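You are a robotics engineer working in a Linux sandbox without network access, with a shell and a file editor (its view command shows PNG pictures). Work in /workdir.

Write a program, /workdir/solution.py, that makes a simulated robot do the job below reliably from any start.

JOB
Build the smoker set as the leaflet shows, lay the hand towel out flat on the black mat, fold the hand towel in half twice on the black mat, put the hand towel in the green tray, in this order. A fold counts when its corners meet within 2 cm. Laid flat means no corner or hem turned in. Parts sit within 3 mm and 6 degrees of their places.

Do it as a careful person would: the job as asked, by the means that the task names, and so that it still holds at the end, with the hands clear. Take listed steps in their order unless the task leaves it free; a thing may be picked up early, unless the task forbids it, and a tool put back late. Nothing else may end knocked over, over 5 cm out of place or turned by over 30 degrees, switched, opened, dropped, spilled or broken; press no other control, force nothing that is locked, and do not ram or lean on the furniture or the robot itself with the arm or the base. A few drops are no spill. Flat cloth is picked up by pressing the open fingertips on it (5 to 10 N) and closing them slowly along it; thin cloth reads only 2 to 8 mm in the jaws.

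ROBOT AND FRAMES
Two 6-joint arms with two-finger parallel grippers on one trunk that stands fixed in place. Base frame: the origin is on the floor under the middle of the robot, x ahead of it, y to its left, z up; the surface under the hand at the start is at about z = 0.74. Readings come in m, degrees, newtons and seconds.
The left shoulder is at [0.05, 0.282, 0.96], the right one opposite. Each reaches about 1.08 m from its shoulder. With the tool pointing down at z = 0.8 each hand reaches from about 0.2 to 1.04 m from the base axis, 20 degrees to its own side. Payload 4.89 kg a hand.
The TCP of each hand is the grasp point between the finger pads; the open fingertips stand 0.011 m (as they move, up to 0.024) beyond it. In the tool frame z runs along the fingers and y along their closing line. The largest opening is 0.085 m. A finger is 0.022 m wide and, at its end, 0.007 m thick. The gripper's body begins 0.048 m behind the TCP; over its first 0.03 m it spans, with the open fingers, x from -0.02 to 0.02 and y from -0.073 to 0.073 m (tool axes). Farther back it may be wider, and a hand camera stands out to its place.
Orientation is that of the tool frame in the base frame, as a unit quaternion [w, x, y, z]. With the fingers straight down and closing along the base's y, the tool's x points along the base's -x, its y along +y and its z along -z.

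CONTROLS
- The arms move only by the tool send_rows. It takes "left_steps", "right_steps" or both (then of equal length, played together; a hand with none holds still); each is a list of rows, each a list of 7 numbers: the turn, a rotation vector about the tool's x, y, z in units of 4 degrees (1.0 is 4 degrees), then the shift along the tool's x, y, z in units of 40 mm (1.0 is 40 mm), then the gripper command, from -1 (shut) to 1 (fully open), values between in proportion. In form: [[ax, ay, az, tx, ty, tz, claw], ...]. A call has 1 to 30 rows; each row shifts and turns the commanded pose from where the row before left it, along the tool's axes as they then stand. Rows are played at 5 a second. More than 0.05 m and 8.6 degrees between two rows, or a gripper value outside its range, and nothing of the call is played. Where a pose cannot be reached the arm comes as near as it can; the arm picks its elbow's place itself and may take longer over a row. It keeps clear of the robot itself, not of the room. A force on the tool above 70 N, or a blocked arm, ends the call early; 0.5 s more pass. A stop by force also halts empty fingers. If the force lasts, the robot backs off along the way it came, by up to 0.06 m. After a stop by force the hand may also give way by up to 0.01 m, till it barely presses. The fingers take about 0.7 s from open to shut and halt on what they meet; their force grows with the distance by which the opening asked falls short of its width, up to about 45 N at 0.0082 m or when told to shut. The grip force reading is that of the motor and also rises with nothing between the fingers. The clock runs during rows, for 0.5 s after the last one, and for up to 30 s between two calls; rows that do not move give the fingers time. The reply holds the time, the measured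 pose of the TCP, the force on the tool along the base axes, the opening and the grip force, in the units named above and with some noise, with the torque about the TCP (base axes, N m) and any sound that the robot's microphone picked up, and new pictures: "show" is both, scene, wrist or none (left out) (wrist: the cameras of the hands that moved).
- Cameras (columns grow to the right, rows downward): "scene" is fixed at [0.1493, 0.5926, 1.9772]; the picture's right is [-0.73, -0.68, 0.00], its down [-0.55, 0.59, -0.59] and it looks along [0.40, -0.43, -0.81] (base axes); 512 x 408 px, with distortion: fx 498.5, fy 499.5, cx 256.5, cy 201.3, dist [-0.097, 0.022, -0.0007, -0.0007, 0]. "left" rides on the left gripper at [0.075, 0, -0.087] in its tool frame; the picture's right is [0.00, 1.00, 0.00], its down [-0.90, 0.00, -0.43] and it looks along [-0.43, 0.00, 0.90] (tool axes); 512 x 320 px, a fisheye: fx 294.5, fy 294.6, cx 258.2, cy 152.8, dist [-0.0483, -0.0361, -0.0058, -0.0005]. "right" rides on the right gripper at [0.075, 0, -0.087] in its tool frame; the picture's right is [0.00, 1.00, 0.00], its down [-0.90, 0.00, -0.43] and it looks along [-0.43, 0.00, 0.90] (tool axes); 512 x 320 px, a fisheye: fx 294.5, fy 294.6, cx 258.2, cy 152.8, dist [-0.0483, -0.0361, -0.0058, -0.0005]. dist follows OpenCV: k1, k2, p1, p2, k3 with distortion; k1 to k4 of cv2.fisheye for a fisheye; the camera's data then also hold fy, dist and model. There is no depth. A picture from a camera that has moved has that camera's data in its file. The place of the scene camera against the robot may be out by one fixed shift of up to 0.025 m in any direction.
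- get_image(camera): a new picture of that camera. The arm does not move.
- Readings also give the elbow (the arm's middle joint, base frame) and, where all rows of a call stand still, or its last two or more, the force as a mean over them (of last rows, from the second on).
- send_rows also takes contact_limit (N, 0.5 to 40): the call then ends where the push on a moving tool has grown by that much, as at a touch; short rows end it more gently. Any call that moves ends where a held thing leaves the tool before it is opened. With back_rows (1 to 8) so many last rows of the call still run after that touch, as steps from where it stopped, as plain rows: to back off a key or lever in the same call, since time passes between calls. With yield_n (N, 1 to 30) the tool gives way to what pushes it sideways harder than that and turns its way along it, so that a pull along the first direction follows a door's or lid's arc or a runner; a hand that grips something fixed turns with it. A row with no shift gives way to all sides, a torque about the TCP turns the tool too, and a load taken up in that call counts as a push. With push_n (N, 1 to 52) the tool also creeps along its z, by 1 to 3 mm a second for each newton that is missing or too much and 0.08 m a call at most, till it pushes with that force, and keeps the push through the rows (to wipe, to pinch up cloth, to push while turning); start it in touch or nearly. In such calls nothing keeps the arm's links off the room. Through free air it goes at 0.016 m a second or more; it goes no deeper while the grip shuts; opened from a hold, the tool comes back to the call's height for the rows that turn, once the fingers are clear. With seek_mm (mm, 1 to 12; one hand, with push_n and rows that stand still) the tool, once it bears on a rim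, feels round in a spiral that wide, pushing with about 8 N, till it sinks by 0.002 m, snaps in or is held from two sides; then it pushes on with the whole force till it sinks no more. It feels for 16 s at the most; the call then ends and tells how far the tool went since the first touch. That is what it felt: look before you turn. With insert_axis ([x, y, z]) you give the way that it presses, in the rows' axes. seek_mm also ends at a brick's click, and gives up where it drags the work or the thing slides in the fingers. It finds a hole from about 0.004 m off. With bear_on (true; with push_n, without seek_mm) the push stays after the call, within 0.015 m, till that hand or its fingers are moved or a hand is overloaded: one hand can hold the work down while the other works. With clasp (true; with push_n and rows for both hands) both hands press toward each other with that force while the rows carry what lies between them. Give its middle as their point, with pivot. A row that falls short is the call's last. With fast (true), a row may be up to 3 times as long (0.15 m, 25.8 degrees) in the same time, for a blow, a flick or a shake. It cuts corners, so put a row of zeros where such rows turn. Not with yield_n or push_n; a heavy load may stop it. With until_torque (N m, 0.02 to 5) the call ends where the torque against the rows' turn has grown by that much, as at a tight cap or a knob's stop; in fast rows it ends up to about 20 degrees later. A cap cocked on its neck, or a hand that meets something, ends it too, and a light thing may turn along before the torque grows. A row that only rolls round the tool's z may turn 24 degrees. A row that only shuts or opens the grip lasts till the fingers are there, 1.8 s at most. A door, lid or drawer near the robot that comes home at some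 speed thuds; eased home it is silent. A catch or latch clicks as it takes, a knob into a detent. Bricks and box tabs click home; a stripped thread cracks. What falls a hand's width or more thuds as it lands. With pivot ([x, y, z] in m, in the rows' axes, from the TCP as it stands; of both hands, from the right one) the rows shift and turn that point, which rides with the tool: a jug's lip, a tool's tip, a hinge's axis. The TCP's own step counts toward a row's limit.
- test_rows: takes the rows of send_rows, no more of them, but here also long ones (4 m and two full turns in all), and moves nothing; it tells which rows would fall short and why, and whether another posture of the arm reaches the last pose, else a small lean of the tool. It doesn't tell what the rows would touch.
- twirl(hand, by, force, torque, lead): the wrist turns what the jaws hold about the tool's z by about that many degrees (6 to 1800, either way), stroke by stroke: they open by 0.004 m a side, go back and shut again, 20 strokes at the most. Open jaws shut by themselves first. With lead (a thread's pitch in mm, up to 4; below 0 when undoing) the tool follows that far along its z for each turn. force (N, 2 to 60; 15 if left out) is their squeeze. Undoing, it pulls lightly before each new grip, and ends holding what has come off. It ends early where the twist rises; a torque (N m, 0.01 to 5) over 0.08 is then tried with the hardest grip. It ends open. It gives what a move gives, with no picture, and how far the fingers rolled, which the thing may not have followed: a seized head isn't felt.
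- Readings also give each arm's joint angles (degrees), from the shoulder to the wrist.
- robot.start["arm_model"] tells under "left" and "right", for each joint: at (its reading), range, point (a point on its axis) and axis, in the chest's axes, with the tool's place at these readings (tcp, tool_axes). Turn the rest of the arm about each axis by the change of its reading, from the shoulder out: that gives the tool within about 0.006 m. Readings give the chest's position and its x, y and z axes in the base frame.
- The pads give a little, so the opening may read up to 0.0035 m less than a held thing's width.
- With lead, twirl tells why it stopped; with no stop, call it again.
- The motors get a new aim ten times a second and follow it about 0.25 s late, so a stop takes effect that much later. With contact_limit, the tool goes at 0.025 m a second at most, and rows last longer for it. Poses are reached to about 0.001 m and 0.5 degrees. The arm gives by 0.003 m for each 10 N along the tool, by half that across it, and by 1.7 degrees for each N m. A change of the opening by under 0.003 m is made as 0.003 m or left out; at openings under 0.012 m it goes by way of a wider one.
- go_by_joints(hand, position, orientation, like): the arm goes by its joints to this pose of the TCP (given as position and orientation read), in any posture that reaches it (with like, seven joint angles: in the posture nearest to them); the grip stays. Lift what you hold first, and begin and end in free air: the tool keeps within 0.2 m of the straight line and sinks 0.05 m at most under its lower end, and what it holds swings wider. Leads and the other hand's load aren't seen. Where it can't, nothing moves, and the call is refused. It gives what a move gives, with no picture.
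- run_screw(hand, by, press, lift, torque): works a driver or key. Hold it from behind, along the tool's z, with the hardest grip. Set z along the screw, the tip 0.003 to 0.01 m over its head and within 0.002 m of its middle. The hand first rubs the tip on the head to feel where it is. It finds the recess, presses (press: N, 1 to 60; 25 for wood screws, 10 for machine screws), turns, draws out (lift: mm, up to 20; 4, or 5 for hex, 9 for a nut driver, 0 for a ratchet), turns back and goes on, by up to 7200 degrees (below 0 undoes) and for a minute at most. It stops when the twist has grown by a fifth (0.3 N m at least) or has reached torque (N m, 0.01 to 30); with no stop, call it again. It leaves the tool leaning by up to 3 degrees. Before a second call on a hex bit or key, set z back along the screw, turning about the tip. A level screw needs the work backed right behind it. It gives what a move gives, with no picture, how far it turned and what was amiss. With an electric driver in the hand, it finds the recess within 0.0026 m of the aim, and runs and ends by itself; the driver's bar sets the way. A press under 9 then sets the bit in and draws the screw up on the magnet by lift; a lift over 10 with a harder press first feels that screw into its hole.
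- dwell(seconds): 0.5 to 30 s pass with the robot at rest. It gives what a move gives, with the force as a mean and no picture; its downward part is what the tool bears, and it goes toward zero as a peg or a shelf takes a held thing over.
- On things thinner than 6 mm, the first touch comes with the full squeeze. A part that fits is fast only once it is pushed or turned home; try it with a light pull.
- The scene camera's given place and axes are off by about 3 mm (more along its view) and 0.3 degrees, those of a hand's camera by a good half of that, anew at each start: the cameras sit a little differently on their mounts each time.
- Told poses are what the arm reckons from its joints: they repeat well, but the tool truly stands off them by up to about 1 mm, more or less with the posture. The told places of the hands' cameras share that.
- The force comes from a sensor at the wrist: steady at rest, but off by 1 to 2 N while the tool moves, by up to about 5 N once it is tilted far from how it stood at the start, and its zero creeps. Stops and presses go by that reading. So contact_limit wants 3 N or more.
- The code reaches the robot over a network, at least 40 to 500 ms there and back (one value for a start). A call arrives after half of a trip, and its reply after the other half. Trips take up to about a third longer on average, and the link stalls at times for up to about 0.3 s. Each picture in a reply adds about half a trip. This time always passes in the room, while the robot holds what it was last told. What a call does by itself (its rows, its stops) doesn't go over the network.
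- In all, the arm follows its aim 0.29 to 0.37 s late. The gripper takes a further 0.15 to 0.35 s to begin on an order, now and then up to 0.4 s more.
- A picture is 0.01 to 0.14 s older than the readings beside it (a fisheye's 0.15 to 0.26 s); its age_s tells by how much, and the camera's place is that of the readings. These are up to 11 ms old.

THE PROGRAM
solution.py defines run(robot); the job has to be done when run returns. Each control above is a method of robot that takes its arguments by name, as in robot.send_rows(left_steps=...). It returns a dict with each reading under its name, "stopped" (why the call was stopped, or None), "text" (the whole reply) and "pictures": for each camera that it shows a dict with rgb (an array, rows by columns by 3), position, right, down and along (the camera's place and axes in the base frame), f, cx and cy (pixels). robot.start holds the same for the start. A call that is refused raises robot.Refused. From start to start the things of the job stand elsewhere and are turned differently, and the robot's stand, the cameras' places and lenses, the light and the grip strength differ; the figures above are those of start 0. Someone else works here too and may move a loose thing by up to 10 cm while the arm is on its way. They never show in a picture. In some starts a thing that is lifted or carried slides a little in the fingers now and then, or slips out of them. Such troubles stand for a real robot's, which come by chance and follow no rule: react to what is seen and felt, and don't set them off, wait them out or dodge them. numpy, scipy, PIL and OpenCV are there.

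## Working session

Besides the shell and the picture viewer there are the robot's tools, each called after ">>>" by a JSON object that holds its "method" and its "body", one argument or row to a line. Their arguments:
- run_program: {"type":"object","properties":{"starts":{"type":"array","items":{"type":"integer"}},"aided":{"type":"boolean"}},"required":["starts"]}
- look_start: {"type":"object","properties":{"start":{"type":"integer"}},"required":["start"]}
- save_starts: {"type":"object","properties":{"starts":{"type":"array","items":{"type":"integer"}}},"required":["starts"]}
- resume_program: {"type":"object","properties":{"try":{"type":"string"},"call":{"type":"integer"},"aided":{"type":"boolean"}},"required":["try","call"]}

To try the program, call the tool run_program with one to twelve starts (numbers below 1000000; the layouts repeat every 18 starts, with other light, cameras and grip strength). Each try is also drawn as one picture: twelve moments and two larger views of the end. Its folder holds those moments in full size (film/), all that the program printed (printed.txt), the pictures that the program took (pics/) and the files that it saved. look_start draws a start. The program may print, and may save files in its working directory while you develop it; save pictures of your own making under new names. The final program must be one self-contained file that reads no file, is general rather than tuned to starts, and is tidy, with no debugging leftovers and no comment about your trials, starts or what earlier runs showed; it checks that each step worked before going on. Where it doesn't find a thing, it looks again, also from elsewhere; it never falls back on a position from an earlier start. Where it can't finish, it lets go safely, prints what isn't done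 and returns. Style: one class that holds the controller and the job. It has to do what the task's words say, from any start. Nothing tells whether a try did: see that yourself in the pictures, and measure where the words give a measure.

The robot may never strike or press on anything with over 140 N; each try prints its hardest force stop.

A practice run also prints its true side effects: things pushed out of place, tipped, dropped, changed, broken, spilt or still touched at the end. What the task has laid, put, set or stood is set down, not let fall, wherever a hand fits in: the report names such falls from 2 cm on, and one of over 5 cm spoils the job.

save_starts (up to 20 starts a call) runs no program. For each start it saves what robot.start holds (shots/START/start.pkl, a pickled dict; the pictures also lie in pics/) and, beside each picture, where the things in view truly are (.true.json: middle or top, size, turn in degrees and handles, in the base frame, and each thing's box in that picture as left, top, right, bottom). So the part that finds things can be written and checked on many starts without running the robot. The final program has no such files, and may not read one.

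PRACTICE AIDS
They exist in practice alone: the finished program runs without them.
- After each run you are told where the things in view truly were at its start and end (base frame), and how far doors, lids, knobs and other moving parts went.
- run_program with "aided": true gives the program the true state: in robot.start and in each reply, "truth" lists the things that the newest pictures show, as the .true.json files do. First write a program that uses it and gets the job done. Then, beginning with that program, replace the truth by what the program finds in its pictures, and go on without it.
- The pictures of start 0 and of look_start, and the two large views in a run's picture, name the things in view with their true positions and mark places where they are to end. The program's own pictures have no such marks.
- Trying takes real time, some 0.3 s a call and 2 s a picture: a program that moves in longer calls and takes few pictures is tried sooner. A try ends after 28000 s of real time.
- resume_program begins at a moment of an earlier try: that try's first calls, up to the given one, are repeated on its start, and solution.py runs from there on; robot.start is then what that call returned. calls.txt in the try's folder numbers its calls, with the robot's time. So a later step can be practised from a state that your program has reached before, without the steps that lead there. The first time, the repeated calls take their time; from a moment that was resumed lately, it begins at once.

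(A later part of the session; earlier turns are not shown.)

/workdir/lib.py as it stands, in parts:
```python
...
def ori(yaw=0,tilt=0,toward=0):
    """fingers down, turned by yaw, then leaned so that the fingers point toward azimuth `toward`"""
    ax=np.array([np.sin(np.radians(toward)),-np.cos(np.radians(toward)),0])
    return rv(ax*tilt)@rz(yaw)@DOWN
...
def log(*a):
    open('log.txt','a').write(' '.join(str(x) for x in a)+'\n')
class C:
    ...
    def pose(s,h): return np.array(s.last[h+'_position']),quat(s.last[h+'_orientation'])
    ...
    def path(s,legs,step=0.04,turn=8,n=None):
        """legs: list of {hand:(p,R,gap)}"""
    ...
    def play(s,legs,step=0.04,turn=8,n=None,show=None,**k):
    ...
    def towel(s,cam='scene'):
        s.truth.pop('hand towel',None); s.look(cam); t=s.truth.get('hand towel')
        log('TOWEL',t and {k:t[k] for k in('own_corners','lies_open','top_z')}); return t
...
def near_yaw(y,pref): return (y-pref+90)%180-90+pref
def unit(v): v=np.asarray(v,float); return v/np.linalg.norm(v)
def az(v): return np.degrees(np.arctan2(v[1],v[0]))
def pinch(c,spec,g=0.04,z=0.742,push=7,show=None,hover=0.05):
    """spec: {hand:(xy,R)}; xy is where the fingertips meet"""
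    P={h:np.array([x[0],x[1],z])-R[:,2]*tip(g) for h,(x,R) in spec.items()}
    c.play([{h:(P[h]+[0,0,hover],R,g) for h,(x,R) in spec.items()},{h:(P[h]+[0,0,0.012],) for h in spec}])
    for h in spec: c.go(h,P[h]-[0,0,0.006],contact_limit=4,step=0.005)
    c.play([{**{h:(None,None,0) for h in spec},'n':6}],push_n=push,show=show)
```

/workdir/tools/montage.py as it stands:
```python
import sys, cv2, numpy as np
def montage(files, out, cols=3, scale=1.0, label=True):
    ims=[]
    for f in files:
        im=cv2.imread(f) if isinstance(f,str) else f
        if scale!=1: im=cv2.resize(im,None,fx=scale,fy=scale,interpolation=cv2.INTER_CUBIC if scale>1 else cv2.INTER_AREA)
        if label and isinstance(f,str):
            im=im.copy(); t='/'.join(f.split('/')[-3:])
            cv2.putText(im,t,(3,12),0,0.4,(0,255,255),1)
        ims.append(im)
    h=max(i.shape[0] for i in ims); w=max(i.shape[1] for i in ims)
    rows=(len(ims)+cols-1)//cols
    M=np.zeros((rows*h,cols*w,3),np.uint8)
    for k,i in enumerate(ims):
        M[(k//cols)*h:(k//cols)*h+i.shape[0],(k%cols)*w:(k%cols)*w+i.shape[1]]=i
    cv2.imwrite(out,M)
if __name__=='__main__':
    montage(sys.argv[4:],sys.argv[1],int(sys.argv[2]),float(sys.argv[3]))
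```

>>> {"method": "run_program", "body": {
  "starts": [0,1,2,3,5,6,7,9],
  "aided": true
}}

```text
start 0: the program ran to its end; ended at 58 s after 21 calls; force stops 0; side effects: none; picture: runs/005_start0/film.png
truly, at the start (base frame, m): slate serving board middle [0.844, -0.32, 0.747], turned -100.0 degrees; copper coaster middle [0.674, -0.216, 0.748], turned 95.0 degrees; small whisky glass middle [0.725, -0.334, 0.78], turned -87.0 degrees; grey chilling stone middle [0.605, -0.462, 0.752], turned -10.0 degrees; oak smoker top middle [0.637, -0.341, 0.759], turned -89.0 degrees; steel chip basket middle [0.73, -0.151, 0.751], turned -5.0 degrees; walnut smoker lid middle [0.593, -0.198, 0.757], turned 5.0 degrees; red oak chip tin middle [0.673, -0.575, 0.763], turned 80.0 degrees; blue almond dish middle [0.702, -0.472, 0.754], turned -74.0 degrees; hand towel middle [0.672, 0.35, 0.757], its own corners [[0.653, 0.395, 0.743], [0.581, 0.327, 0.745], [0.612, 0.242, 0.75], [0.725, 0.366, 0.769]], 41% lying open; black mat top [0.755, 0.045, 0.742], turned -90.0 degrees; tray top [0.905, 0.388, 0.744], turned -88.0 degrees; green tray middle [0.905, 0.388, 0.75], turned -88.0 degrees
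truly, at the end (base frame, m): slate serving board middle [0.844, -0.32, 0.747], turned -100.0 degrees; copper coaster middle [0.674, -0.216, 0.748], turned 95.0 degrees; small whisky glass middle [0.725, -0.334, 0.78], turned -87.0 degrees; grey chilling stone middle [0.605, -0.462, 0.752], turned -10.0 degrees; oak smoker top middle [0.637, -0.341, 0.759], turned -89.0 degrees; steel chip basket middle [0.73, -0.151, 0.752], turned -5.0 degrees; walnut smoker lid middle [0.593, -0.198, 0.757], turned 5.0 degrees; red oak chip tin middle [0.673, -0.575, 0.763], turned 80.0 degrees; blue almond dish middle [0.702, -0.472, 0.754], turned -74.0 degrees; hand towel middle [0.789, -0.08, 0.757], its own corners [[0.738, -0.078, 0.745], [0.855, -0.188, 0.743], [0.615, -0.082, 0.763], [0.865, 0.009, 0.745]], 43% lying open; black mat top [0.755, 0.045, 0.742], turned -90.0 degrees; tray top [0.905, 0.388, 0.744], turned -88.0 degrees; leaflet middle [1.024, -0.03, 0.873], turned -90.0 degrees; green tray middle [0.905, 0.388, 0.75], turned -88.0 degrees

start 1: the program ran to its end; ended at 53 s after 21 calls; force stops 0; side effects: none; picture: runs/005_start1/film.png
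truly, at the start (base frame, m): slate serving board middle [0.715, -0.29, 0.747], turned -90.0 degrees; copper coaster middle [0.554, -0.232, 0.748], turned -7.0 degrees; small whisky glass middle [0.595, -0.525, 0.78], turned 121.0 degrees; grey chilling stone middle [0.455, -0.248, 0.752], turned -104.0 degrees; oak smoker top middle [0.506, -0.389, 0.759], turned 176.0 degrees; steel chip basket middle [0.62, -0.174, 0.751], turned 91.0 degrees; walnut smoker lid middle [0.468, -0.184, 0.757], turned -123.0 degrees; red oak chip tin middle [0.624, -0.397, 0.763], turned 145.0 degrees; blue almond dish middle [0.467, -0.538, 0.754], turned -152.0 degrees; hand towel middle [0.52, 0.378, 0.757], its own corners [[0.501, 0.424, 0.743], [0.434, 0.347, 0.746], [0.456, 0.289, 0.754], [0.533, 0.421, 0.775]], 35% lying open; black mat top [0.605, 0.045, 0.742], turned -90.0 degrees; tray top [0.798, 0.36, 0.744], turned -81.0 degrees; green tray middle [0.798, 0.36, 0.75], turned -81.0 degrees; leaflet middle [0.874, -0.03, 0.873], turned -90.0 degrees
truly, at the end (base frame, m): slate serving board middle [0.715, -0.29, 0.747], turned -90.0 degrees; copper coaster middle [0.554, -0.232, 0.748], turned -7.0 degrees; small whisky glass middle [0.595, -0.525, 0.78], turned 121.0 degrees; grey chilling stone middle [0.455, -0.248, 0.752], turned -104.0 degrees; oak smoker top middle [0.506, -0.389, 0.759], turned 176.0 degrees; steel chip basket middle [0.618, -0.175, 0.752], turned 93.0 degrees; walnut smoker lid middle [0.468, -0.184, 0.757], turned -123.0 degrees; red oak chip tin middle [0.624, -0.397, 0.763], turned 145.0 degrees; blue almond dish middle [0.467, -0.538, 0.754], turned -152.0 degrees; hand towel middle [0.649, -0.076, 0.753], its own corners [[0.588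, -0.038, 0.745], [0.661, -0.123, 0.765], [0.477, -0.089, 0.754], [0.733, -0.136, 0.779]], 42% lying open; black mat top [0.605, 0.045, 0.742], turned -90.0 degrees; tray top [0.798, 0.36, 0.744], turned -81.0 degrees; leaflet middle [0.874, -0.03, 0.873], turned -90.0 degrees; green tray middle [0.798, 0.36, 0.75], turned -81.0 degrees

start 2: the program ran to its end; ended at 67 s after 21 calls; force stops 0; side effects: none; picture: runs/005_start2/film.png
truly, at the start (base frame, m): slate serving board middle [0.862, -0.326, 0.747], turned -88.0 degrees; copper coaster middle [0.746, -0.263, 0.748], turned -89.0 degrees; small whisky glass middle [0.717, -0.341, 0.78], turned -92.0 degrees; grey chilling stone middle [0.593, -0.289, 0.752], turned 101.0 degrees; oak smoker top middle [0.614, -0.398, 0.759], turned -170.0 degrees; steel chip basket middle [0.767, -0.196, 0.752], turned 42.0 degrees; walnut smoker lid middle [0.654, -0.226, 0.757], turned -107.0 degrees; red oak chip tin middle [0.627, -0.565, 0.763], turned -51.0 degrees; blue almond dish middle [0.737, -0.5, 0.754], turned -30.0 degrees; hand towel middle [0.677, 0.318, 0.758], its own corners [[0.659, 0.368, 0.743], [0.591, 0.289, 0.745], [0.609, 0.237, 0.757], [0.694, 0.359, 0.775]], 35% lying open; black mat top [0.755, -0.005, 0.742], turned -90.0 degrees; tray top [0.91, 0.304, 0.744], turned -88.0 degrees
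truly, at the end (base frame, m): slate serving board middle [0.862, -0.326, 0.747], turned -88.0 degrees; copper coaster middle [0.746, -0.263, 0.748], turned -89.0 degrees; small whisky glass middle [0.717, -0.341, 0.78], turned -92.0 degrees; grey chilling stone middle [0.593, -0.289, 0.752], turned 101.0 degrees; oak smoker top middle [0.614, -0.398, 0.759], turned -170.0 degrees; steel chip basket middle [0.767, -0.196, 0.752], turned 42.0 degrees; walnut smoker lid middle [0.654, -0.226, 0.757], turned -107.0 degrees; red oak chip tin middle [0.627, -0.565, 0.763], turned -51.0 degrees; blue almond dish middle [0.737, -0.5, 0.754], turned -30.0 degrees; hand towel middle [0.689, 0.04, 0.748], its own corners [[0.744, 0.219, 0.745], [0.703, 0.096, 0.745], [0.608, -0.135, 0.755], [0.848, -0.034, 0.747]], 74% lying open; black mat top [0.755, -0.005, 0.742], turned -90.0 degrees; tray top [0.91, 0.304, 0.744], turned -88.0 degrees; leaflet middle [1.024, -0.08, 0.873], turned -90.0 degrees; green tray middle [0.91, 0.304, 0.75], turned -88.0 degrees

start 3: the program ran to its end; ended at 62 s after 21 calls; force stops 0; side effects: none; picture: runs/005_start3/film.png
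truly, at the start (base frame, m): slate serving board middle [0.715, -0.24, 0.747], turned -90.0 degrees; copper coaster middle [0.625, -0.453, 0.748], turned 21.0 degrees; small whisky glass middle [0.588, -0.261, 0.78], turned 154.0 degrees; grey chilling stone middle [0.431, -0.188, 0.752], turned -177.0 degrees; oak smoker top middle [0.475, -0.27, 0.759], turned -100.0 degrees; steel chip basket middle [0.589, -0.18, 0.751], turned -142.0 degrees; walnut smoker lid middle [0.52, -0.502, 0.757], turned -2.0 degrees; red oak chip tin middle [0.52, -0.148, 0.763], turned 77.0 degrees; blue almond dish middle [0.524, -0.373, 0.754], turned 20.0 degrees; hand towel middle [0.547, 0.412, 0.757], its own corners [[0.526, 0.46, 0.743], [0.464, 0.377, 0.745], [0.496, 0.312, 0.746], [0.558, 0.456, 0.775]], 36% lying open; black mat top [0.605, 0.095, 0.742], turned -90.0 degrees; tray top [0.767, 0.407, 0.744], turned -86.0 degrees; leaflet middle [0.874, 0.02, 0.873], turned -90.0 degrees; green tray middle [0.767, 0.407, 0.75], turned -86.0 degrees
truly, at the end (base frame, m): slate serving board middle [0.715, -0.24, 0.747], turned -90.0 degrees; copper coaster middle [0.625, -0.453, 0.748], turned 21.0 degrees; small whisky glass middle [0.588, -0.261, 0.78], turned 154.0 degrees; grey chilling stone middle [0.431, -0.188, 0.752], turned -177.0 degrees; oak smoker top middle [0.475, -0.27, 0.759], turned -100.0 degrees; steel chip basket middle [0.589, -0.18, 0.751], turned -142.0 degrees; walnut smoker lid middle [0.52, -0.502, 0.757], turned -2.0 degrees; red oak chip tin middle [0.52, -0.148, 0.763], turned 77.0 degrees; blue almond dish middle [0.524, -0.373, 0.754], turned 20.0 degrees; hand towel middle [0.541, 0.137, 0.747], its own corners [[0.596, 0.318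, 0.745], [0.55, 0.187, 0.745], [0.468, -0.037, 0.748], [0.703, 0.064, 0.746]], 78% lying open; black mat top [0.605, 0.095, 0.742], turned -90.0 degrees; tray top [0.767, 0.407, 0.744], turned -86.0 degrees; leaflet middle [0.874, 0.02, 0.873], turned -90.0 degrees; green tray middle [0.767, 0.407, 0.75], turned -86.0 degrees

start 5: the program ran to its end; ended at 52 s after 21 calls; force stops 0; side effects: none; picture: runs/005_start5/film.png
truly, at the start (base frame, m): slate serving board middle [0.878, -0.271, 0.747], turned 176.0 degrees; copper coaster middle [0.653, -0.49, 0.748], turned -102.0 degrees; small whisky glass middle [0.667, -0.308, 0.78], turned -58.0 degrees; grey chilling stone middle [0.668, -0.154, 0.752], turned 57.0 degrees; oak smoker top middle [0.524, -0.256, 0.759], turned -106.0 degrees; steel chip basket middle [0.521, -0.162, 0.751], turned -16.0 degrees; walnut smoker lid middle [0.696, -0.221, 0.757], turned -175.0 degrees; red oak chip tin middle [0.562, -0.353, 0.763], turned 97.0 degrees; blue almond dish middle [0.535, -0.502, 0.754], turned -54.0 degrees; hand towel middle [0.575, 0.369, 0.759], its own corners [[0.541, 0.411, 0.743], [0.504, 0.304, 0.745], [0.534, 0.269, 0.767], [0.71, 0.448, 0.743]], 41% lying open; black mat top [0.655, 0.095, 0.742], turned -90.0 degrees; tray top [0.857, 0.421, 0.744], turned -79.0 degrees; green tray middle [0.857, 0.421, 0.75], turned -79.0 degrees
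truly, at the end (base frame, m): slate serving board middle [0.878, -0.271, 0.747], turned 176.0 degrees; copper coaster middle [0.653, -0.49, 0.748], turned -102.0 degrees; small whisky glass middle [0.667, -0.308, 0.78], turned -58.0 degrees; grey chilling stone middle [0.668, -0.154, 0.752], turned 57.0 degrees; oak smoker top middle [0.524, -0.256, 0.759], turned -106.0 degrees; steel chip basket middle [0.521, -0.162, 0.751], turned -16.0 degrees; walnut smoker lid middle [0.696, -0.221, 0.757], turned -175.0 degrees; red oak chip tin middle [0.562, -0.353, 0.763], turned 97.0 degrees; blue almond dish middle [0.535, -0.502, 0.754], turned -54.0 degrees; hand towel middle [0.688, -0.032, 0.757], its own corners [[0.672, 0.007, 0.745], [0.763, -0.099, 0.757], [0.505, -0.047, 0.758], [0.756, -0.079, 0.779]], 34% lying open; black mat top [0.655, 0.095, 0.742], turned -90.0 degrees; tray top [0.857, 0.421, 0.744], turned -79.0 degrees; leaflet middle [0.921, 0.023, 0.873], turned -90.0 degrees; green tray middle [0.857, 0.421, 0.75], turned -79.0 degrees

start 6: the program ran to its end; ended at 57 s after 21 calls; force stops 0; side effects: none; picture: runs/005_start6/film.png
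truly, at the start (base frame, m): slate serving board middle [0.712, -0.296, 0.747], turned -88.0 degrees; copper coaster middle [0.608, -0.217, 0.748], turned -95.0 degrees; small whisky glass middle [0.591, -0.353, 0.78], turned -80.0 degrees; grey chilling stone middle [0.577, -0.439, 0.752], turned 26.0 degrees; oak smoker top middle [0.479, -0.335, 0.759], turned -20.0 degrees; steel chip basket middle [0.58, -0.149, 0.751], turned 73.0 degrees; walnut smoker lid middle [0.508, -0.231, 0.757], turned 60.0 degrees; red oak chip tin middle [0.561, -0.553, 0.763], turned -38.0 degrees; blue almond dish middle [0.479, -0.453, 0.754], turned 84.0 degrees; hand towel middle [0.497, 0.345, 0.757], its own corners [[0.492, 0.396, 0.743], [0.407, 0.337, 0.745], [0.409, 0.271, 0.752], [0.522, 0.385, 0.77]], 36% lying open; black mat top [0.605, 0.045, 0.742], turned -90.0 degrees; tray top [0.769, 0.365, 0.744], turned -80.0 degrees; green tray middle [0.769, 0.365, 0.75], turned -80.0 degrees; leaflet middle [0.874, -0.03, 0.873], turned -90.0 degrees
truly, at the end (base frame, m): slate serving board middle [0.712, -0.296, 0.747], turned -88.0 degrees; copper coaster middle [0.608, -0.217, 0.748], turned -95.0 degrees; small whisky glass middle [0.591, -0.353, 0.78], turned -80.0 degrees; grey chilling stone middle [0.577, -0.439, 0.752], turned 26.0 degrees; oak smoker top middle [0.479, -0.335, 0.759], turned -20.0 degrees; steel chip basket middle [0.58, -0.149, 0.751], turned 73.0 degrees; walnut smoker lid middle [0.508, -0.231, 0.757], turned 60.0 degrees; red oak chip tin middle [0.561, -0.553, 0.763], turned -38.0 degrees; blue almond dish middle [0.479, -0.453, 0.754], turned 84.0 degrees; hand towel middle [0.641, -0.071, 0.758], its own corners [[0.629, -0.037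, 0.745], [0.709, -0.025, 0.77], [0.456, -0.071, 0.758], [0.685, -0.055, 0.75]], 34% lying open; black mat top [0.605, 0.045, 0.742], turned -90.0 degrees; tray top [0.769, 0.365, 0.744], turned -80.0 degrees; leaflet middle [0.874, -0.03, 0.873], turned -90.0 degrees; green tray middle [0.769, 0.365, 0.75], turned -80.0 degrees

start 7: the program ran to its end; ended at 50 s after 21 calls; force stops 0; side effects: none; picture: runs/005_start7/film.png
truly, at the start (base frame, m): slate serving board middle [0.712, -0.285, 0.747], turned -90.0 degrees; copper coaster middle [0.479, -0.243, 0.748], turned 157.0 degrees; small whisky glass middle [0.579, -0.366, 0.78], turned 156.0 degrees; grey chilling stone middle [0.434, -0.368, 0.752], turned 95.0 degrees; oak smoker top middle [0.566, -0.494, 0.759], turned 24.0 degrees; steel chip basket middle [0.624, -0.19, 0.751], turned 3.0 degrees; walnut smoker lid middle [0.527, -0.165, 0.757], turned 2.0 degrees; red oak chip tin middle [0.501, -0.321, 0.763], turned 0.0 degrees; blue almond dish middle [0.814, -0.392, 0.754], turned -18.0 degrees; hand towel middle [0.516, 0.329, 0.76], its own corners [[0.492, 0.374, 0.743], [0.446, 0.267, 0.746], [0.474, 0.233, 0.772], [0.505, 0.372, 0.772]], 30% lying open; black mat top [0.605, 0.045, 0.742], turned -90.0 degrees; tray top [0.752, 0.368, 0.744], turned -90.0 degrees; green tray middle [0.752, 0.368, 0.75], turned -90.0 degrees; leaflet middle [0.874, -0.03, 0.873], turned -90.0 degrees
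truly, at the end (base frame, m): slate serving board middle [0.712, -0.285, 0.747], turned -90.0 degrees; copper coaster middle [0.479, -0.243, 0.748], turned 157.0 degrees; small whisky glass middle [0.579, -0.366, 0.78], turned 156.0 degrees; grey chilling stone middle [0.434, -0.368, 0.752], turned 95.0 degrees; oak smoker top middle [0.566, -0.494, 0.759], turned 24.0 degrees; steel chip basket middle [0.624, -0.19, 0.751], turned 3.0 degrees; walnut smoker lid middle [0.527, -0.165, 0.757], turned 2.0 degrees; red oak chip tin middle [0.501, -0.321, 0.763], turned 0.0 degrees; blue almond dish middle [0.814, -0.392, 0.754], turned -18.0 degrees; hand towel middle [0.634, -0.064, 0.754], its own corners [[0.602, -0.021, 0.745], [0.705, -0.165, 0.743], [0.451, -0.087, 0.757], [0.702, -0.147, 0.756]], 42% lying open; black mat top [0.605, 0.045, 0.742], turned -90.0 degrees; tray top [0.752, 0.368, 0.744], turned -90.0 degrees; leaflet middle [0.874, -0.03, 0.873], turned -90.0 degrees; green tray middle [0.752, 0.368, 0.75], turned -90.0 degrees

start 9: the program ran to its end; ended at 63 s after 21 calls; force stops 0; side effects: none; picture: runs/005_start9/film.png
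truly, at the start (base frame, m): slate serving board middle [0.815, -0.29, 0.747], turned -90.0 degrees; copper coaster middle [0.708, -0.284, 0.748], turned -101.0 degrees; small whisky glass middle [0.7, -0.373, 0.78], turned -81.0 degrees; grey chilling stone middle [0.612, -0.19, 0.752], turned -55.0 degrees; oak smoker top middle [0.595, -0.332, 0.759], turned -104.0 degrees; steel chip basket middle [0.696, -0.216, 0.751], turned -91.0 degrees; walnut smoker lid middle [0.615, -0.249, 0.757], turned -177.0 degrees; red oak chip tin middle [0.643, -0.475, 0.763], turned 125.0 degrees; blue almond dish middle [0.744, -0.532, 0.754], turned 78.0 degrees; hand towel middle [0.625, 0.39, 0.758], its own corners [[0.586, 0.431, 0.743], [0.553, 0.33, 0.746], [0.598, 0.286, 0.763], [0.625, 0.436, 0.767]], 36% lying open; black mat top [0.705, 0.045, 0.742], turned -90.0 degrees; tray top [0.906, 0.345, 0.744], turned -109.0 degrees; green tray middle [0.906, 0.345, 0.75], turned -109.0 degrees
truly, at the end (base frame, m): slate serving board middle [0.815, -0.29, 0.747], turned -90.0 degrees; copper coaster middle [0.708, -0.284, 0.748], turned -101.0 degrees; small whisky glass middle [0.7, -0.373, 0.78], turned -81.0 degrees; grey chilling stone middle [0.612, -0.19, 0.752], turned -55.0 degrees; oak smoker top middle [0.595, -0.332, 0.759], turned -104.0 degrees; steel chip basket middle [0.696, -0.216, 0.751], turned -91.0 degrees; walnut smoker lid middle [0.615, -0.249, 0.757], turned -177.0 degrees; red oak chip tin middle [0.643, -0.475, 0.763], turned 125.0 degrees; blue almond dish middle [0.744, -0.532, 0.754], turned 78.0 degrees; hand towel middle [0.547, 0.194, 0.751], its own corners [[0.506, 0.219, 0.731], [0.5, 0.127, 0.692], [0.6, 0.228, 0.743],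 [0.62, 0.287, 0.744]], 32% lying open; black mat top [0.705, 0.045, 0.742], turned -90.0 degrees; tray top [0.906, 0.345, 0.744], turned -109.0 degrees; leaflet middle [0.974, -0.03, 0.873], turned -90.0 degrees; green tray middle [0.906, 0.345, 0.75], turned -109.0 degrees
```

```bash
cd /workdir; for d in runs/005*; do echo $d; grep -e '^W' $d/log.txt; grep TOWEL $d/log.txt | tail -1; grep -o 'gap [0-9.]* 4[0-9]' $d/log.txt | sort | uniq -c | tr '\n' ' '; echo; done; python3 tools/montage.py view/a.png 4 0.9 $(for d in runs/005*; do ls $d/pics/*left.png | tail -1; done)
```

```text
runs/005_start0
W 0.2667
TOWEL {'own_corners': [[0.738, -0.078, 0.745], [0.855, -0.188, 0.743], [0.615, -0.082, 0.763], [0.865, 0.009, 0.745]], 'lies_open': 0.43, 'top_z': 0.789}
      3 gap 0.0025 44       1 gap 0.0025 45 
runs/005_start1
W 0.2667
TOWEL {'own_corners': [[0.588, -0.038, 0.745], [0.661, -0.123, 0.765], [0.477, -0.089, 0.754], [0.733, -0.136, 0.779]], 'lies_open': 0.42, 'top_z': 0.779}

runs/005_start2
W 0.264
TOWEL {'own_corners': [[0.744, 0.219, 0.745], [0.703, 0.096, 0.745], [0.608, -0.135, 0.755], [0.848, -0.034, 0.747]], 'lies_open': 0.74, 'top_z': 0.767}

runs/005_start3
W 0.2639
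TOWEL {'own_corners': [[0.596, 0.318, 0.745], [0.55, 0.187, 0.745], [0.468, -0.037, 0.748], [0.703, 0.064, 0.746]], 'lies_open': 0.78, 'top_z': 0.766}

runs/005_start5
W 0.2662
TOWEL {'own_corners': [[0.672, 0.007, 0.745], [0.763, -0.099, 0.757], [0.505, -0.047, 0.758], [0.756, -0.079, 0.779]], 'lies_open': 0.34, 'top_z': 0.782}

runs/005_start6
W 0.2656
TOWEL {'own_corners': [[0.629, -0.037, 0.745], [0.709, -0.025, 0.77], [0.456, -0.071, 0.758], [0.685, -0.055, 0.75]], 'lies_open': 0.34, 'top_z': 0.785}

runs/005_start7
W 0.2656
TOWEL {'own_corners': [[0.602, -0.021, 0.745], [0.705, -0.165, 0.743], [0.451, -0.087, 0.757], [0.702, -0.147, 0.756]], 'lies_open': 0.42, 'top_z': 0.789}
      3 gap 0.0032 41       2 gap 0.0032 42 
runs/005_start9
W 0.26639999999999997
TOWEL {'own_corners': [[0.506, 0.219, 0.731], [0.5, 0.127, 0.692], [0.6, 0.228, 0.743], [0.62, 0.287, 0.744]], 'lies_open': 0.32, 'top_z': 0.784}
```

View /workdir/view/a.png

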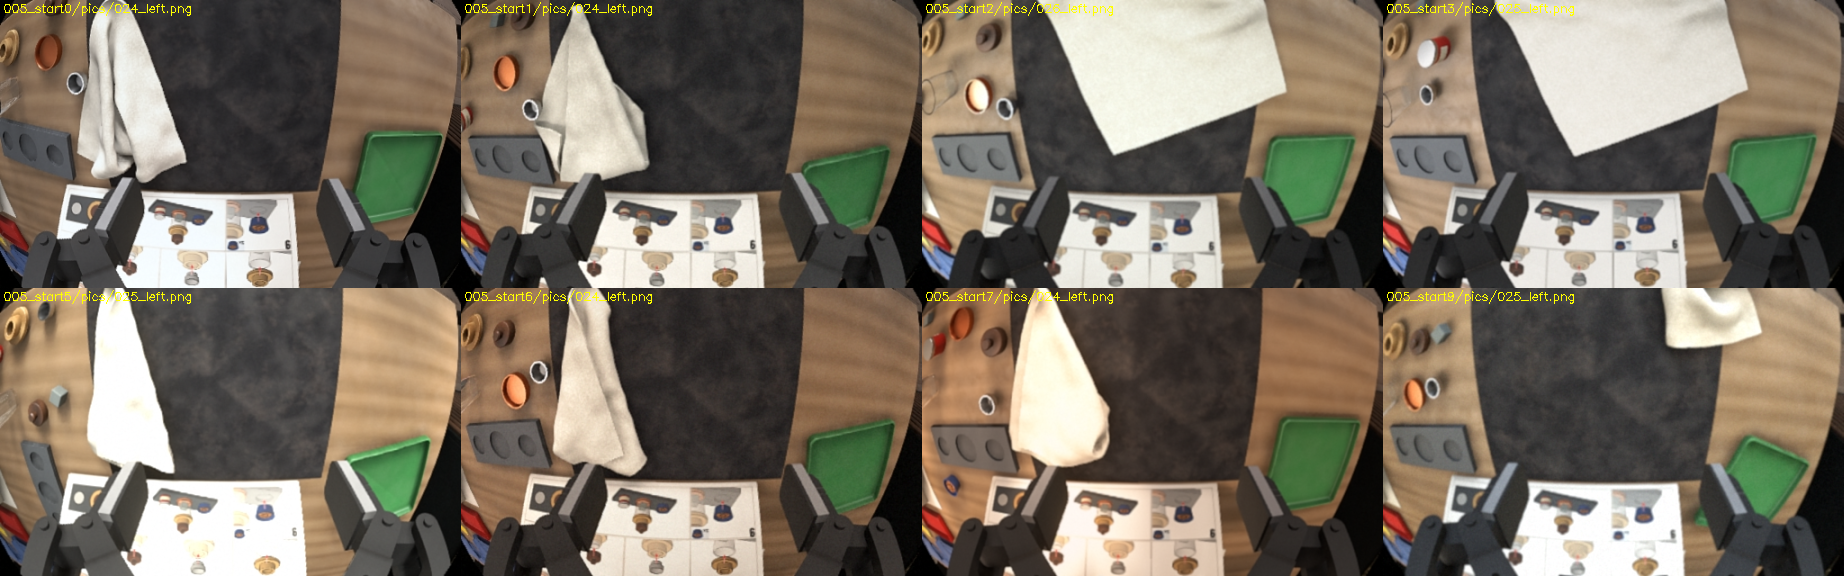

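```bash
cd /workdir
cut -c1-210 runs/005_start0/log.txt | sed -n '8,30p'; grep -B1 -A1 'TOWEL' runs/005_start2/log.txt | cut -c1-180|tail -12; python3 tools/montage.py view/a.png 4 0.9 $(for s in 0 1 2 9; do ls runs/005_start$s/pics/*left.png | sed -n '3,6p'; done)
```

```text
TOWEL {'own_corners': [[0.62, 0.389, 0.745], [0.545, 0.257, 0.745], [0.657, 0.042, 0.802], [0.715, 0.221, 0.752]], 'lies_open': 0.69, 'top_z': 0.81}
l 16 t 26.9 p [0.556  0.2533 0.8999] err [-0.2  0.6 -0.1] 0.3 F [0.6, 0.4, 0.3] gap 0.0851 0.0   rt 15.4
l 4 t 28.7 p [0.5565 0.2526 0.7751] err [ 0.3 -0.1  0.5] 0.2 F [-0.2, 0.2, 0.9] gap 0.04 0.0   rt 5.4
l 4 t 30.1 p [0.5569 0.2526 0.771 ] err [ 0.7 -0.1 14.4] 0.3 F [-1.2, 0.1, 2.5] gap 0.04 0.0 stopped in row 3 (left hand): the force on the tool changed by as much as was asked; the commanded pose now lies on t
l 6 t 33.4 p [0.5574 0.2521 0.7708] err [ 0.5 -0.5 -0.2] 0.4 F [1.7, -0.5, 7.3] gap 0.0 33.3   rt 13.7
l 19 t 38.2 p [0.6549 0.146  1.0775] err [-0.1  1.  -2.5] 0.2 F [-0.2, 0.1, -0.1] gap 0.0 33.5   rt 23.8
r 19 t 38.2 p [ 0.6546 -0.0551  1.0799] err [-0.4 -0.1 -0.1] 0.2 F [-0.5, 0.0, -0.5] gap 0.0025 45.1   rt 23.8
TOWEL {'own_corners': [[0.606, 0.084, 0.745], [0.706, -0.129, 0.815], [0.655, -0.05, 1.053], [0.71, -0.005, 0.806]], 'lies_open': 0.14, 'top_z': 1.062}
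l 7 t 41.2 p [0.6548 0.1803 1.08  ] err [-0.2  0.3  0. ] 0.5 F [0.2, -0.4, -0.1] gap 0.0 33.2   rt 11.4
r 7 t 41.2 p [ 0.6558 -0.0904  1.0798] err [ 0.8 -0.4 -0.2] 0.2 F [-0.1, 0.3, 0.0] gap 0.0025 44.5   rt 11.4
W 0.2667
TOWEL {'own_corners': [[0.606, 0.052, 0.745], [0.712, -0.154, 0.814], [0.656, -0.086, 1.053], [0.697, -0.029, 0.805]], 'lies_open': 0.14, 'top_z': 1.062}
l 31 t 49.9 p [0.6107 0.1786 0.7714] err [ 0.7  0.3 -0.6] 0.3 F [0.0, 0.9, 0.5] gap 0.0 32.8   rt 35.8
r 31 t 49.9 p [ 0.6096 -0.0885  0.7729] err [-0.4 -0.1  0.9] 0.3 F [0.1, 1.9, 3.2] gap 0.0025 44.7   rt 35.8
l 7 t 53.7 p [0.5841 0.178  0.8094] err [-0.9 -0.4 -0.6] 0.4 F [0.1, 0.6, 0.1] gap 0.03 0.0   rt 10.4
r 7 t 53.7 p [ 0.5853 -0.0887  0.8089] err [ 0.3 -0.4 -1.1] 0.2 F [-0.9, 2.2, 1.1] gap 0.0305 0.0   rt 10.4
l 14 t 57.4 p [0.7362 0.0763 1.0012] err [1.2 1.3 1.2] 0.5 F [0.0, 0.6, -0.3] gap 0.0851 0.2   rt 7.5
r 14 t 57.4 p [ 0.5487 -0.3499  1.0002] err [-1.3  0.1  0.2] 0.3 F [-0.2, 0.2, 0.0] gap 0.0848 0.0   rt 7.5
TOWEL {'own_corners': [[0.738, -0.078, 0.745], [0.855, -0.188, 0.743], [0.615, -0.082, 0.763], [0.865, 0.009, 0.745]], 'lies_open': 0.43, 'top_z': 0.789}
l 17 t 27.3 p [0.565  0.1917 0.8994] err [-0.1  0.4 -0.6] 0.2 F [-0.3, 0.6, 0.4] gap 0.0851 0.0   rt 16.1
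--
r 21 t 43.6 p [ 0.6554 -0.1054  1.0797] err [ 0.4 -0.4 -0.3] 0.4 F [-0.4, 0.4, -0.6] gap 0.0032 31.2   rt 26.4
TOWEL {'own_corners': [[0.621, 0.163, 0.934], [0.634, 0.1, 0.954], [0.656, -0.097, 1.053], [0.718, -0.023, 0.826]], 'lies_open': 0.22, 'top_z': 1.07}
l 7 t 46.5 p [0.6553 0.1296 1.0795] err [ 0.3 -0.4 -0.5] 0.4 F [-0.1, -2.9, -0.5] gap 0.004 31.5   rt 11.4
--
W 0.264
TOWEL {'own_corners': [[0.623, 0.198, 0.934], [0.652, 0.091, 0.973], [0.656, -0.13, 1.053], [0.677, -0.031, 0.838]], 'lies_open': 0.14, 'top_z': 1.074}
l 31 t 55.0 p [0.6104 0.1274 0.7723] err [0.4 0.4 0.3] 0.2 F [3.0, -1.7, 0.7] gap 0.004 31.7   rt 35.3
--
r 14 t 66.6 p [ 0.5514 -0.3503  1.001 ] err [ 1.4 -0.3  1. ] 0.6 F [-0.4, 0.5, 0.0] gap 0.0851 0.1   rt 5.9
TOWEL {'own_corners': [[0.744, 0.219, 0.745], [0.703, 0.096, 0.745], [0.608, -0.135, 0.755], [0.848, -0.034, 0.747]], 'lies_open': 0.74, 'top_z': 0.767}
```

View /workdir/view/a.png

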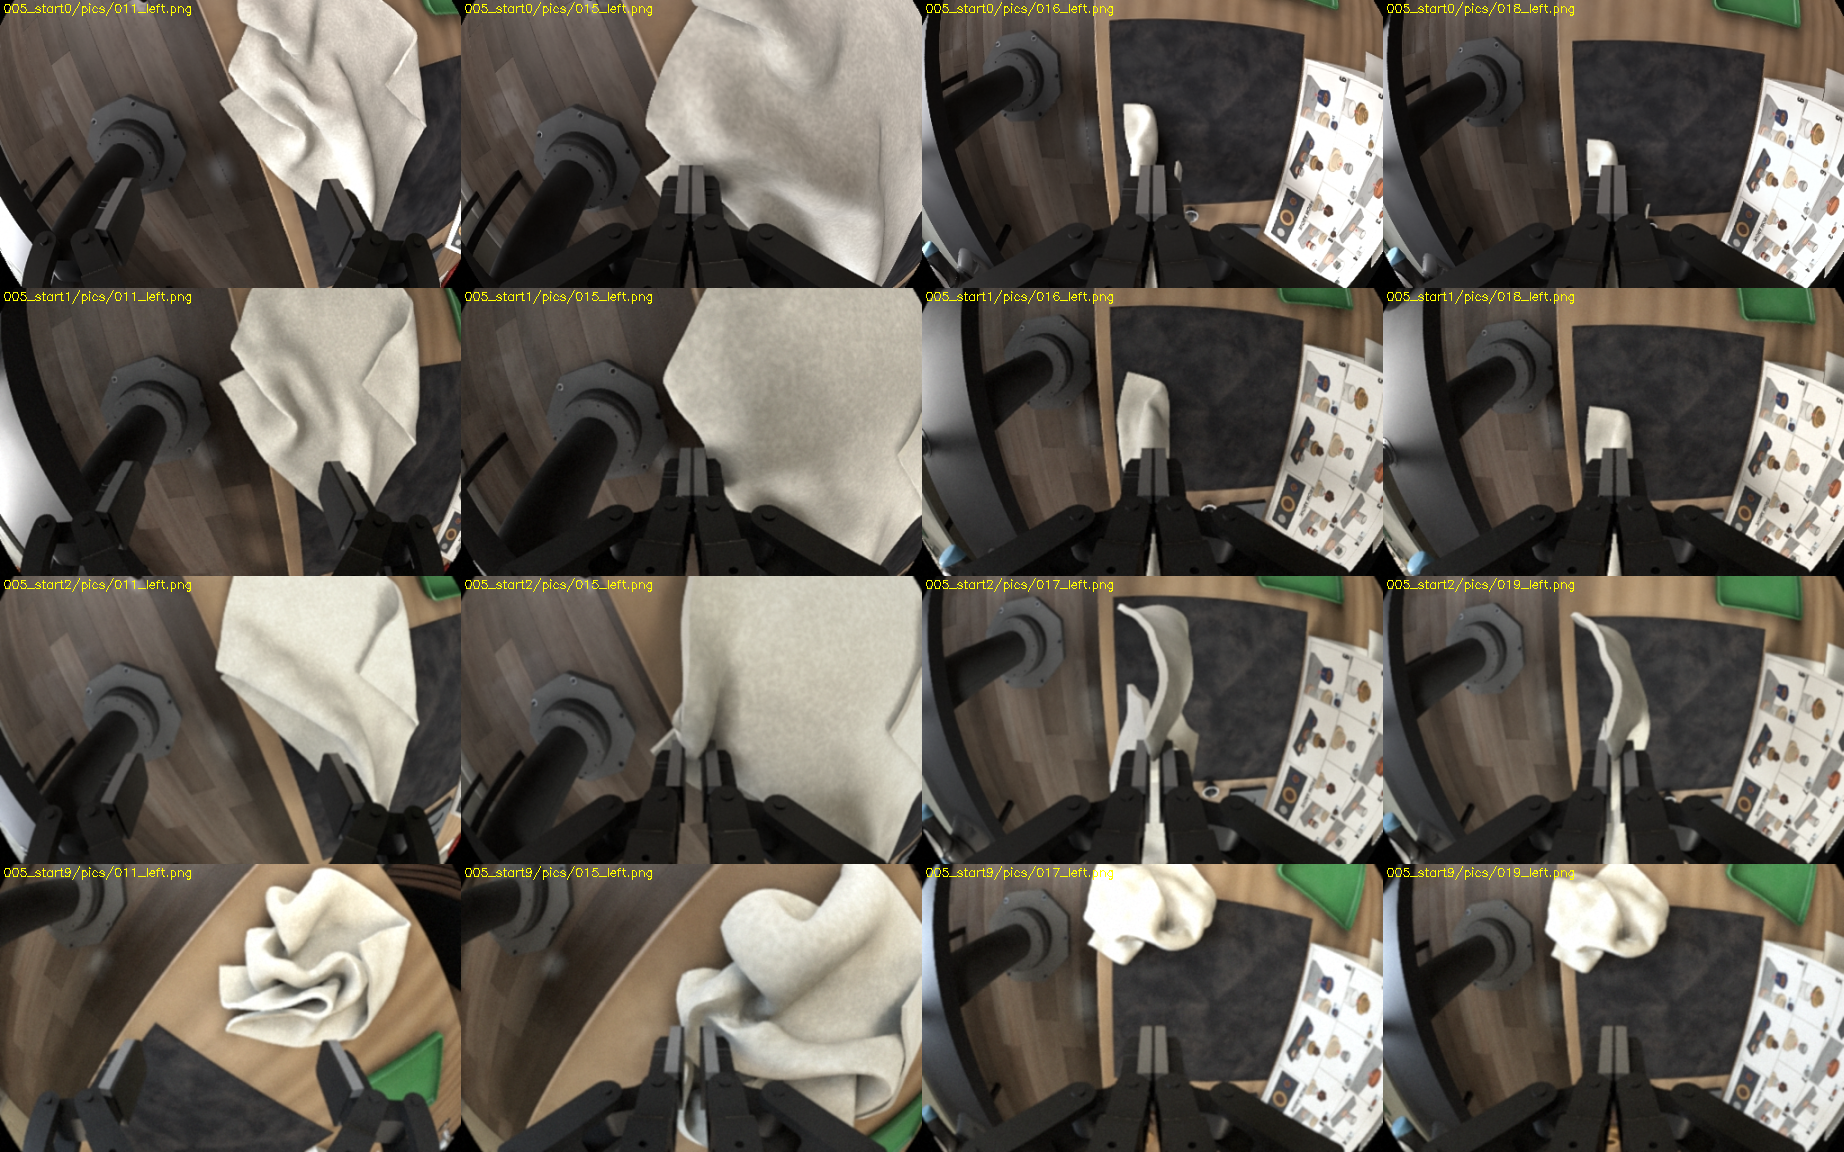

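```bash
cd /workdir; cat > solution.py <<'E'
import sys; sys.path.insert(0,'/workdir')
from lib import *
def run(robot):
    c=C(robot)
    t=c.towel()
    # (direction: 0 bisector,1 across hem,2 across bisector), gap, inset, push
    V=[(0,0.04,0.012,7),(0,0.04,0.03,7),(1,0.04,0.008,7),(1,0.03,0.022,7),(2,0.05,0.02,7),(1,0.05,0.015,10)]
    for kind,g,ins,push in V:
        K=np.array(t['own_corners']); spec={}
        for h,i,j,l in(('left',0,3,1),('right',3,0,2)):
            e=unit((K[j]-K[i])[:2]); n=np.array([-e[1],e[0]]); n*=np.sign(n@(K[l]-K[i])[:2]); b=unit(e+n)
            if kind==0: x=K[i,:2]+b*ins; d=b
            if kind==1: x=K[i,:2]+n*ins+e*0.015; d=n
            if kind==2: x=K[i,:2]+b*ins; d=np.array([-b[1],b[0]])
            spec[h]=(x,ori(near_yaw(az(d)-90,-60 if h=='left' else 80)))
        log('VARIANT',kind,g,ins,push)
        c.play([{h:([*x,0.87],R,g) for h,(x,R) in spec.items()}])
        pinch(c,spec,g=g,push=push,show='wrist',hover=0.03)
        P={h:c.pose(h)[0] for h in spec}
        c.play([{h:(P[h]+[-0.02,-0.008,0.05],) for h in spec},{'n':1}],show='wrist')
        log('RESULT',c.last['left_finger_gap'],c.last['right_finger_gap'],c.truth['hand towel']['own_corners'])
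        c.play([{h:(P[h]+[0.005,0,0.003],) for h in spec},{h:(None,None,0.05) for h in spec},{'n':2},{h:(P[h]+[0,0,0.08],) for h in spec}])
        t=c.towel('right')
E
```

```text
(no output)
```

>>> {"method": "resume_program", "body": {
  "try": "runs/005_start3",
  "call": 21,
  "aided": true
}}

```text
start 3: the program ran to its end; ended at 185 s after 49 calls; force stops 0; side effects: none; picture: runs/006_start3/film.png
truly, at the start (base frame, m): slate serving board middle [0.715, -0.24, 0.747], turned -90.0 degrees; copper coaster middle [0.625, -0.453, 0.748], turned 21.0 degrees; small whisky glass middle [0.588, -0.261, 0.78], turned 154.0 degrees; grey chilling stone middle [0.431, -0.188, 0.752], turned -177.0 degrees; oak smoker top middle [0.475, -0.27, 0.759], turned -100.0 degrees; steel chip basket middle [0.589, -0.18, 0.751], turned -142.0 degrees; walnut smoker lid middle [0.52, -0.502, 0.757], turned -2.0 degrees; red oak chip tin middle [0.52, -0.148, 0.763], turned 77.0 degrees; blue almond dish middle [0.524, -0.373, 0.754], turned 20.0 degrees; hand towel middle [0.547, 0.412, 0.757], its own corners [[0.526, 0.46, 0.743], [0.464, 0.377, 0.745], [0.496, 0.312, 0.746], [0.558, 0.456, 0.775]], 36% lying open; black mat top [0.605, 0.095, 0.742], turned -90.0 degrees; tray top [0.767, 0.407, 0.744], turned -86.0 degrees; leaflet middle [0.874, 0.02, 0.873], turned -90.0 degrees; green tray middle [0.767, 0.407, 0.75], turned -86.0 degrees
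truly, at the end (base frame, m): slate serving board middle [0.715, -0.24, 0.747], turned -90.0 degrees; copper coaster middle [0.625, -0.453, 0.748], turned 21.0 degrees; steel chip basket middle [0.589, -0.18, 0.751], turned -142.0 degrees; walnut smoker lid middle [0.52, -0.502, 0.757], turned -2.0 degrees; red oak chip tin middle [0.52, -0.148, 0.763], turned 77.0 degrees; blue almond dish middle [0.524, -0.373, 0.754], turned 20.0 degrees; hand towel middle [0.603, 0.151, 0.747], its own corners [[0.66, 0.334, 0.745], [0.562, 0.185, 0.745], [0.549, -0.034, 0.745], [0.775, 0.101, 0.745]], 86% lying open; black mat top [0.605, 0.095, 0.742], turned -90.0 degrees; tray top [0.777, 0.412, 0.744], turned -84.0 degrees; leaflet middle [0.874, 0.02, 0.873], turned -90.0 degrees; green tray middle [0.777, 0.412, 0.75], turned -84.0 degrees; leaflet middle [1.069, 0.07, 0.873], turned 90.0 degrees
```

```bash
cd /workdir; d=$(ls -d runs/* | tail -1); echo $d; grep -e VARIANT -e RESULT -e TOWEL $d/log.txt; python3 tools/montage.py view/a.png 4 0.75 $(ls $d/pics/*left.png | tail -12)
```

```text
runs/006_start3
TOWEL {'own_corners': [[0.596, 0.318, 0.745], [0.55, 0.187, 0.745], [0.468, -0.037, 0.748], [0.703, 0.064, 0.746]], 'lies_open': 0.78, 'top_z': 0.766}
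VARIANT 0 0.04 0.012 7
RESULT 0.0029 0.0059 [[0.574, 0.297, 0.791], [0.551, 0.187, 0.745], [0.466, -0.04, 0.745], [0.671, 0.063, 0.798]]
TOWEL {'own_corners': [[0.607, 0.319, 0.743], [0.551, 0.187, 0.745], [0.465, -0.041, 0.745], [0.712, 0.067, 0.747]], 'lies_open': 0.81, 'top_z': 0.761}
VARIANT 0 0.04 0.03 7
RESULT 0.0033 0.0059 [[0.6, 0.289, 0.779], [0.551, 0.187, 0.745], [0.468, -0.038, 0.745], [0.678, 0.069, 0.776]]
TOWEL {'own_corners': [[0.621, 0.317, 0.743], [0.551, 0.187, 0.745], [0.475, -0.041, 0.745], [0.721, 0.07, 0.745]], 'lies_open': 0.83, 'top_z': 0.761}
VARIANT 1 0.04 0.008 7
RESULT 0.0064 0.0064 [[0.595, 0.307, 0.789], [0.551, 0.187, 0.745], [0.489, -0.041, 0.745], [0.695, 0.059, 0.796]]
TOWEL {'own_corners': [[0.633, 0.322, 0.743], [0.552, 0.186, 0.745], [0.49, -0.041, 0.745], [0.733, 0.07, 0.745]], 'lies_open': 0.85, 'top_z': 0.761}
VARIANT 1 0.03 0.022 7
RESULT 0.0055 0.004 [[0.597, 0.308, 0.776], [0.554, 0.187, 0.745], [0.494, -0.038, 0.745], [0.702, 0.056, 0.78]]
TOWEL {'own_corners': [[0.648, 0.325, 0.743], [0.557, 0.187, 0.745], [0.504, -0.037, 0.745], [0.731, 0.078, 0.745]], 'lies_open': 0.83, 'top_z': 0.77}
VARIANT 2 0.05 0.02 7
RESULT 0.0048 0.0059 [[0.629, 0.316, 0.808], [0.559, 0.186, 0.745], [0.521, -0.038, 0.745], [0.708, 0.075, 0.791]]
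TOWEL {'own_corners': [[0.653, 0.33, 0.752], [0.561, 0.185, 0.745], [0.527, -0.037, 0.745], [0.746, 0.096, 0.745]], 'lies_open': 0.8, 'top_z': 0.768}
VARIANT 1 0.05 0.015 10
RESULT 0.0044 0.0068 [[0.62, 0.317, 0.79], [0.562, 0.185, 0.745], [0.543, -0.034, 0.745], [0.714, 0.081, 0.79]]
TOWEL {'own_corners': [[0.66, 0.334, 0.745], [0.562, 0.185, 0.745], [0.549, -0.034, 0.745], [0.775, 0.101, 0.745]], 'lies_open': 0.86, 'top_z': 0.761}
```

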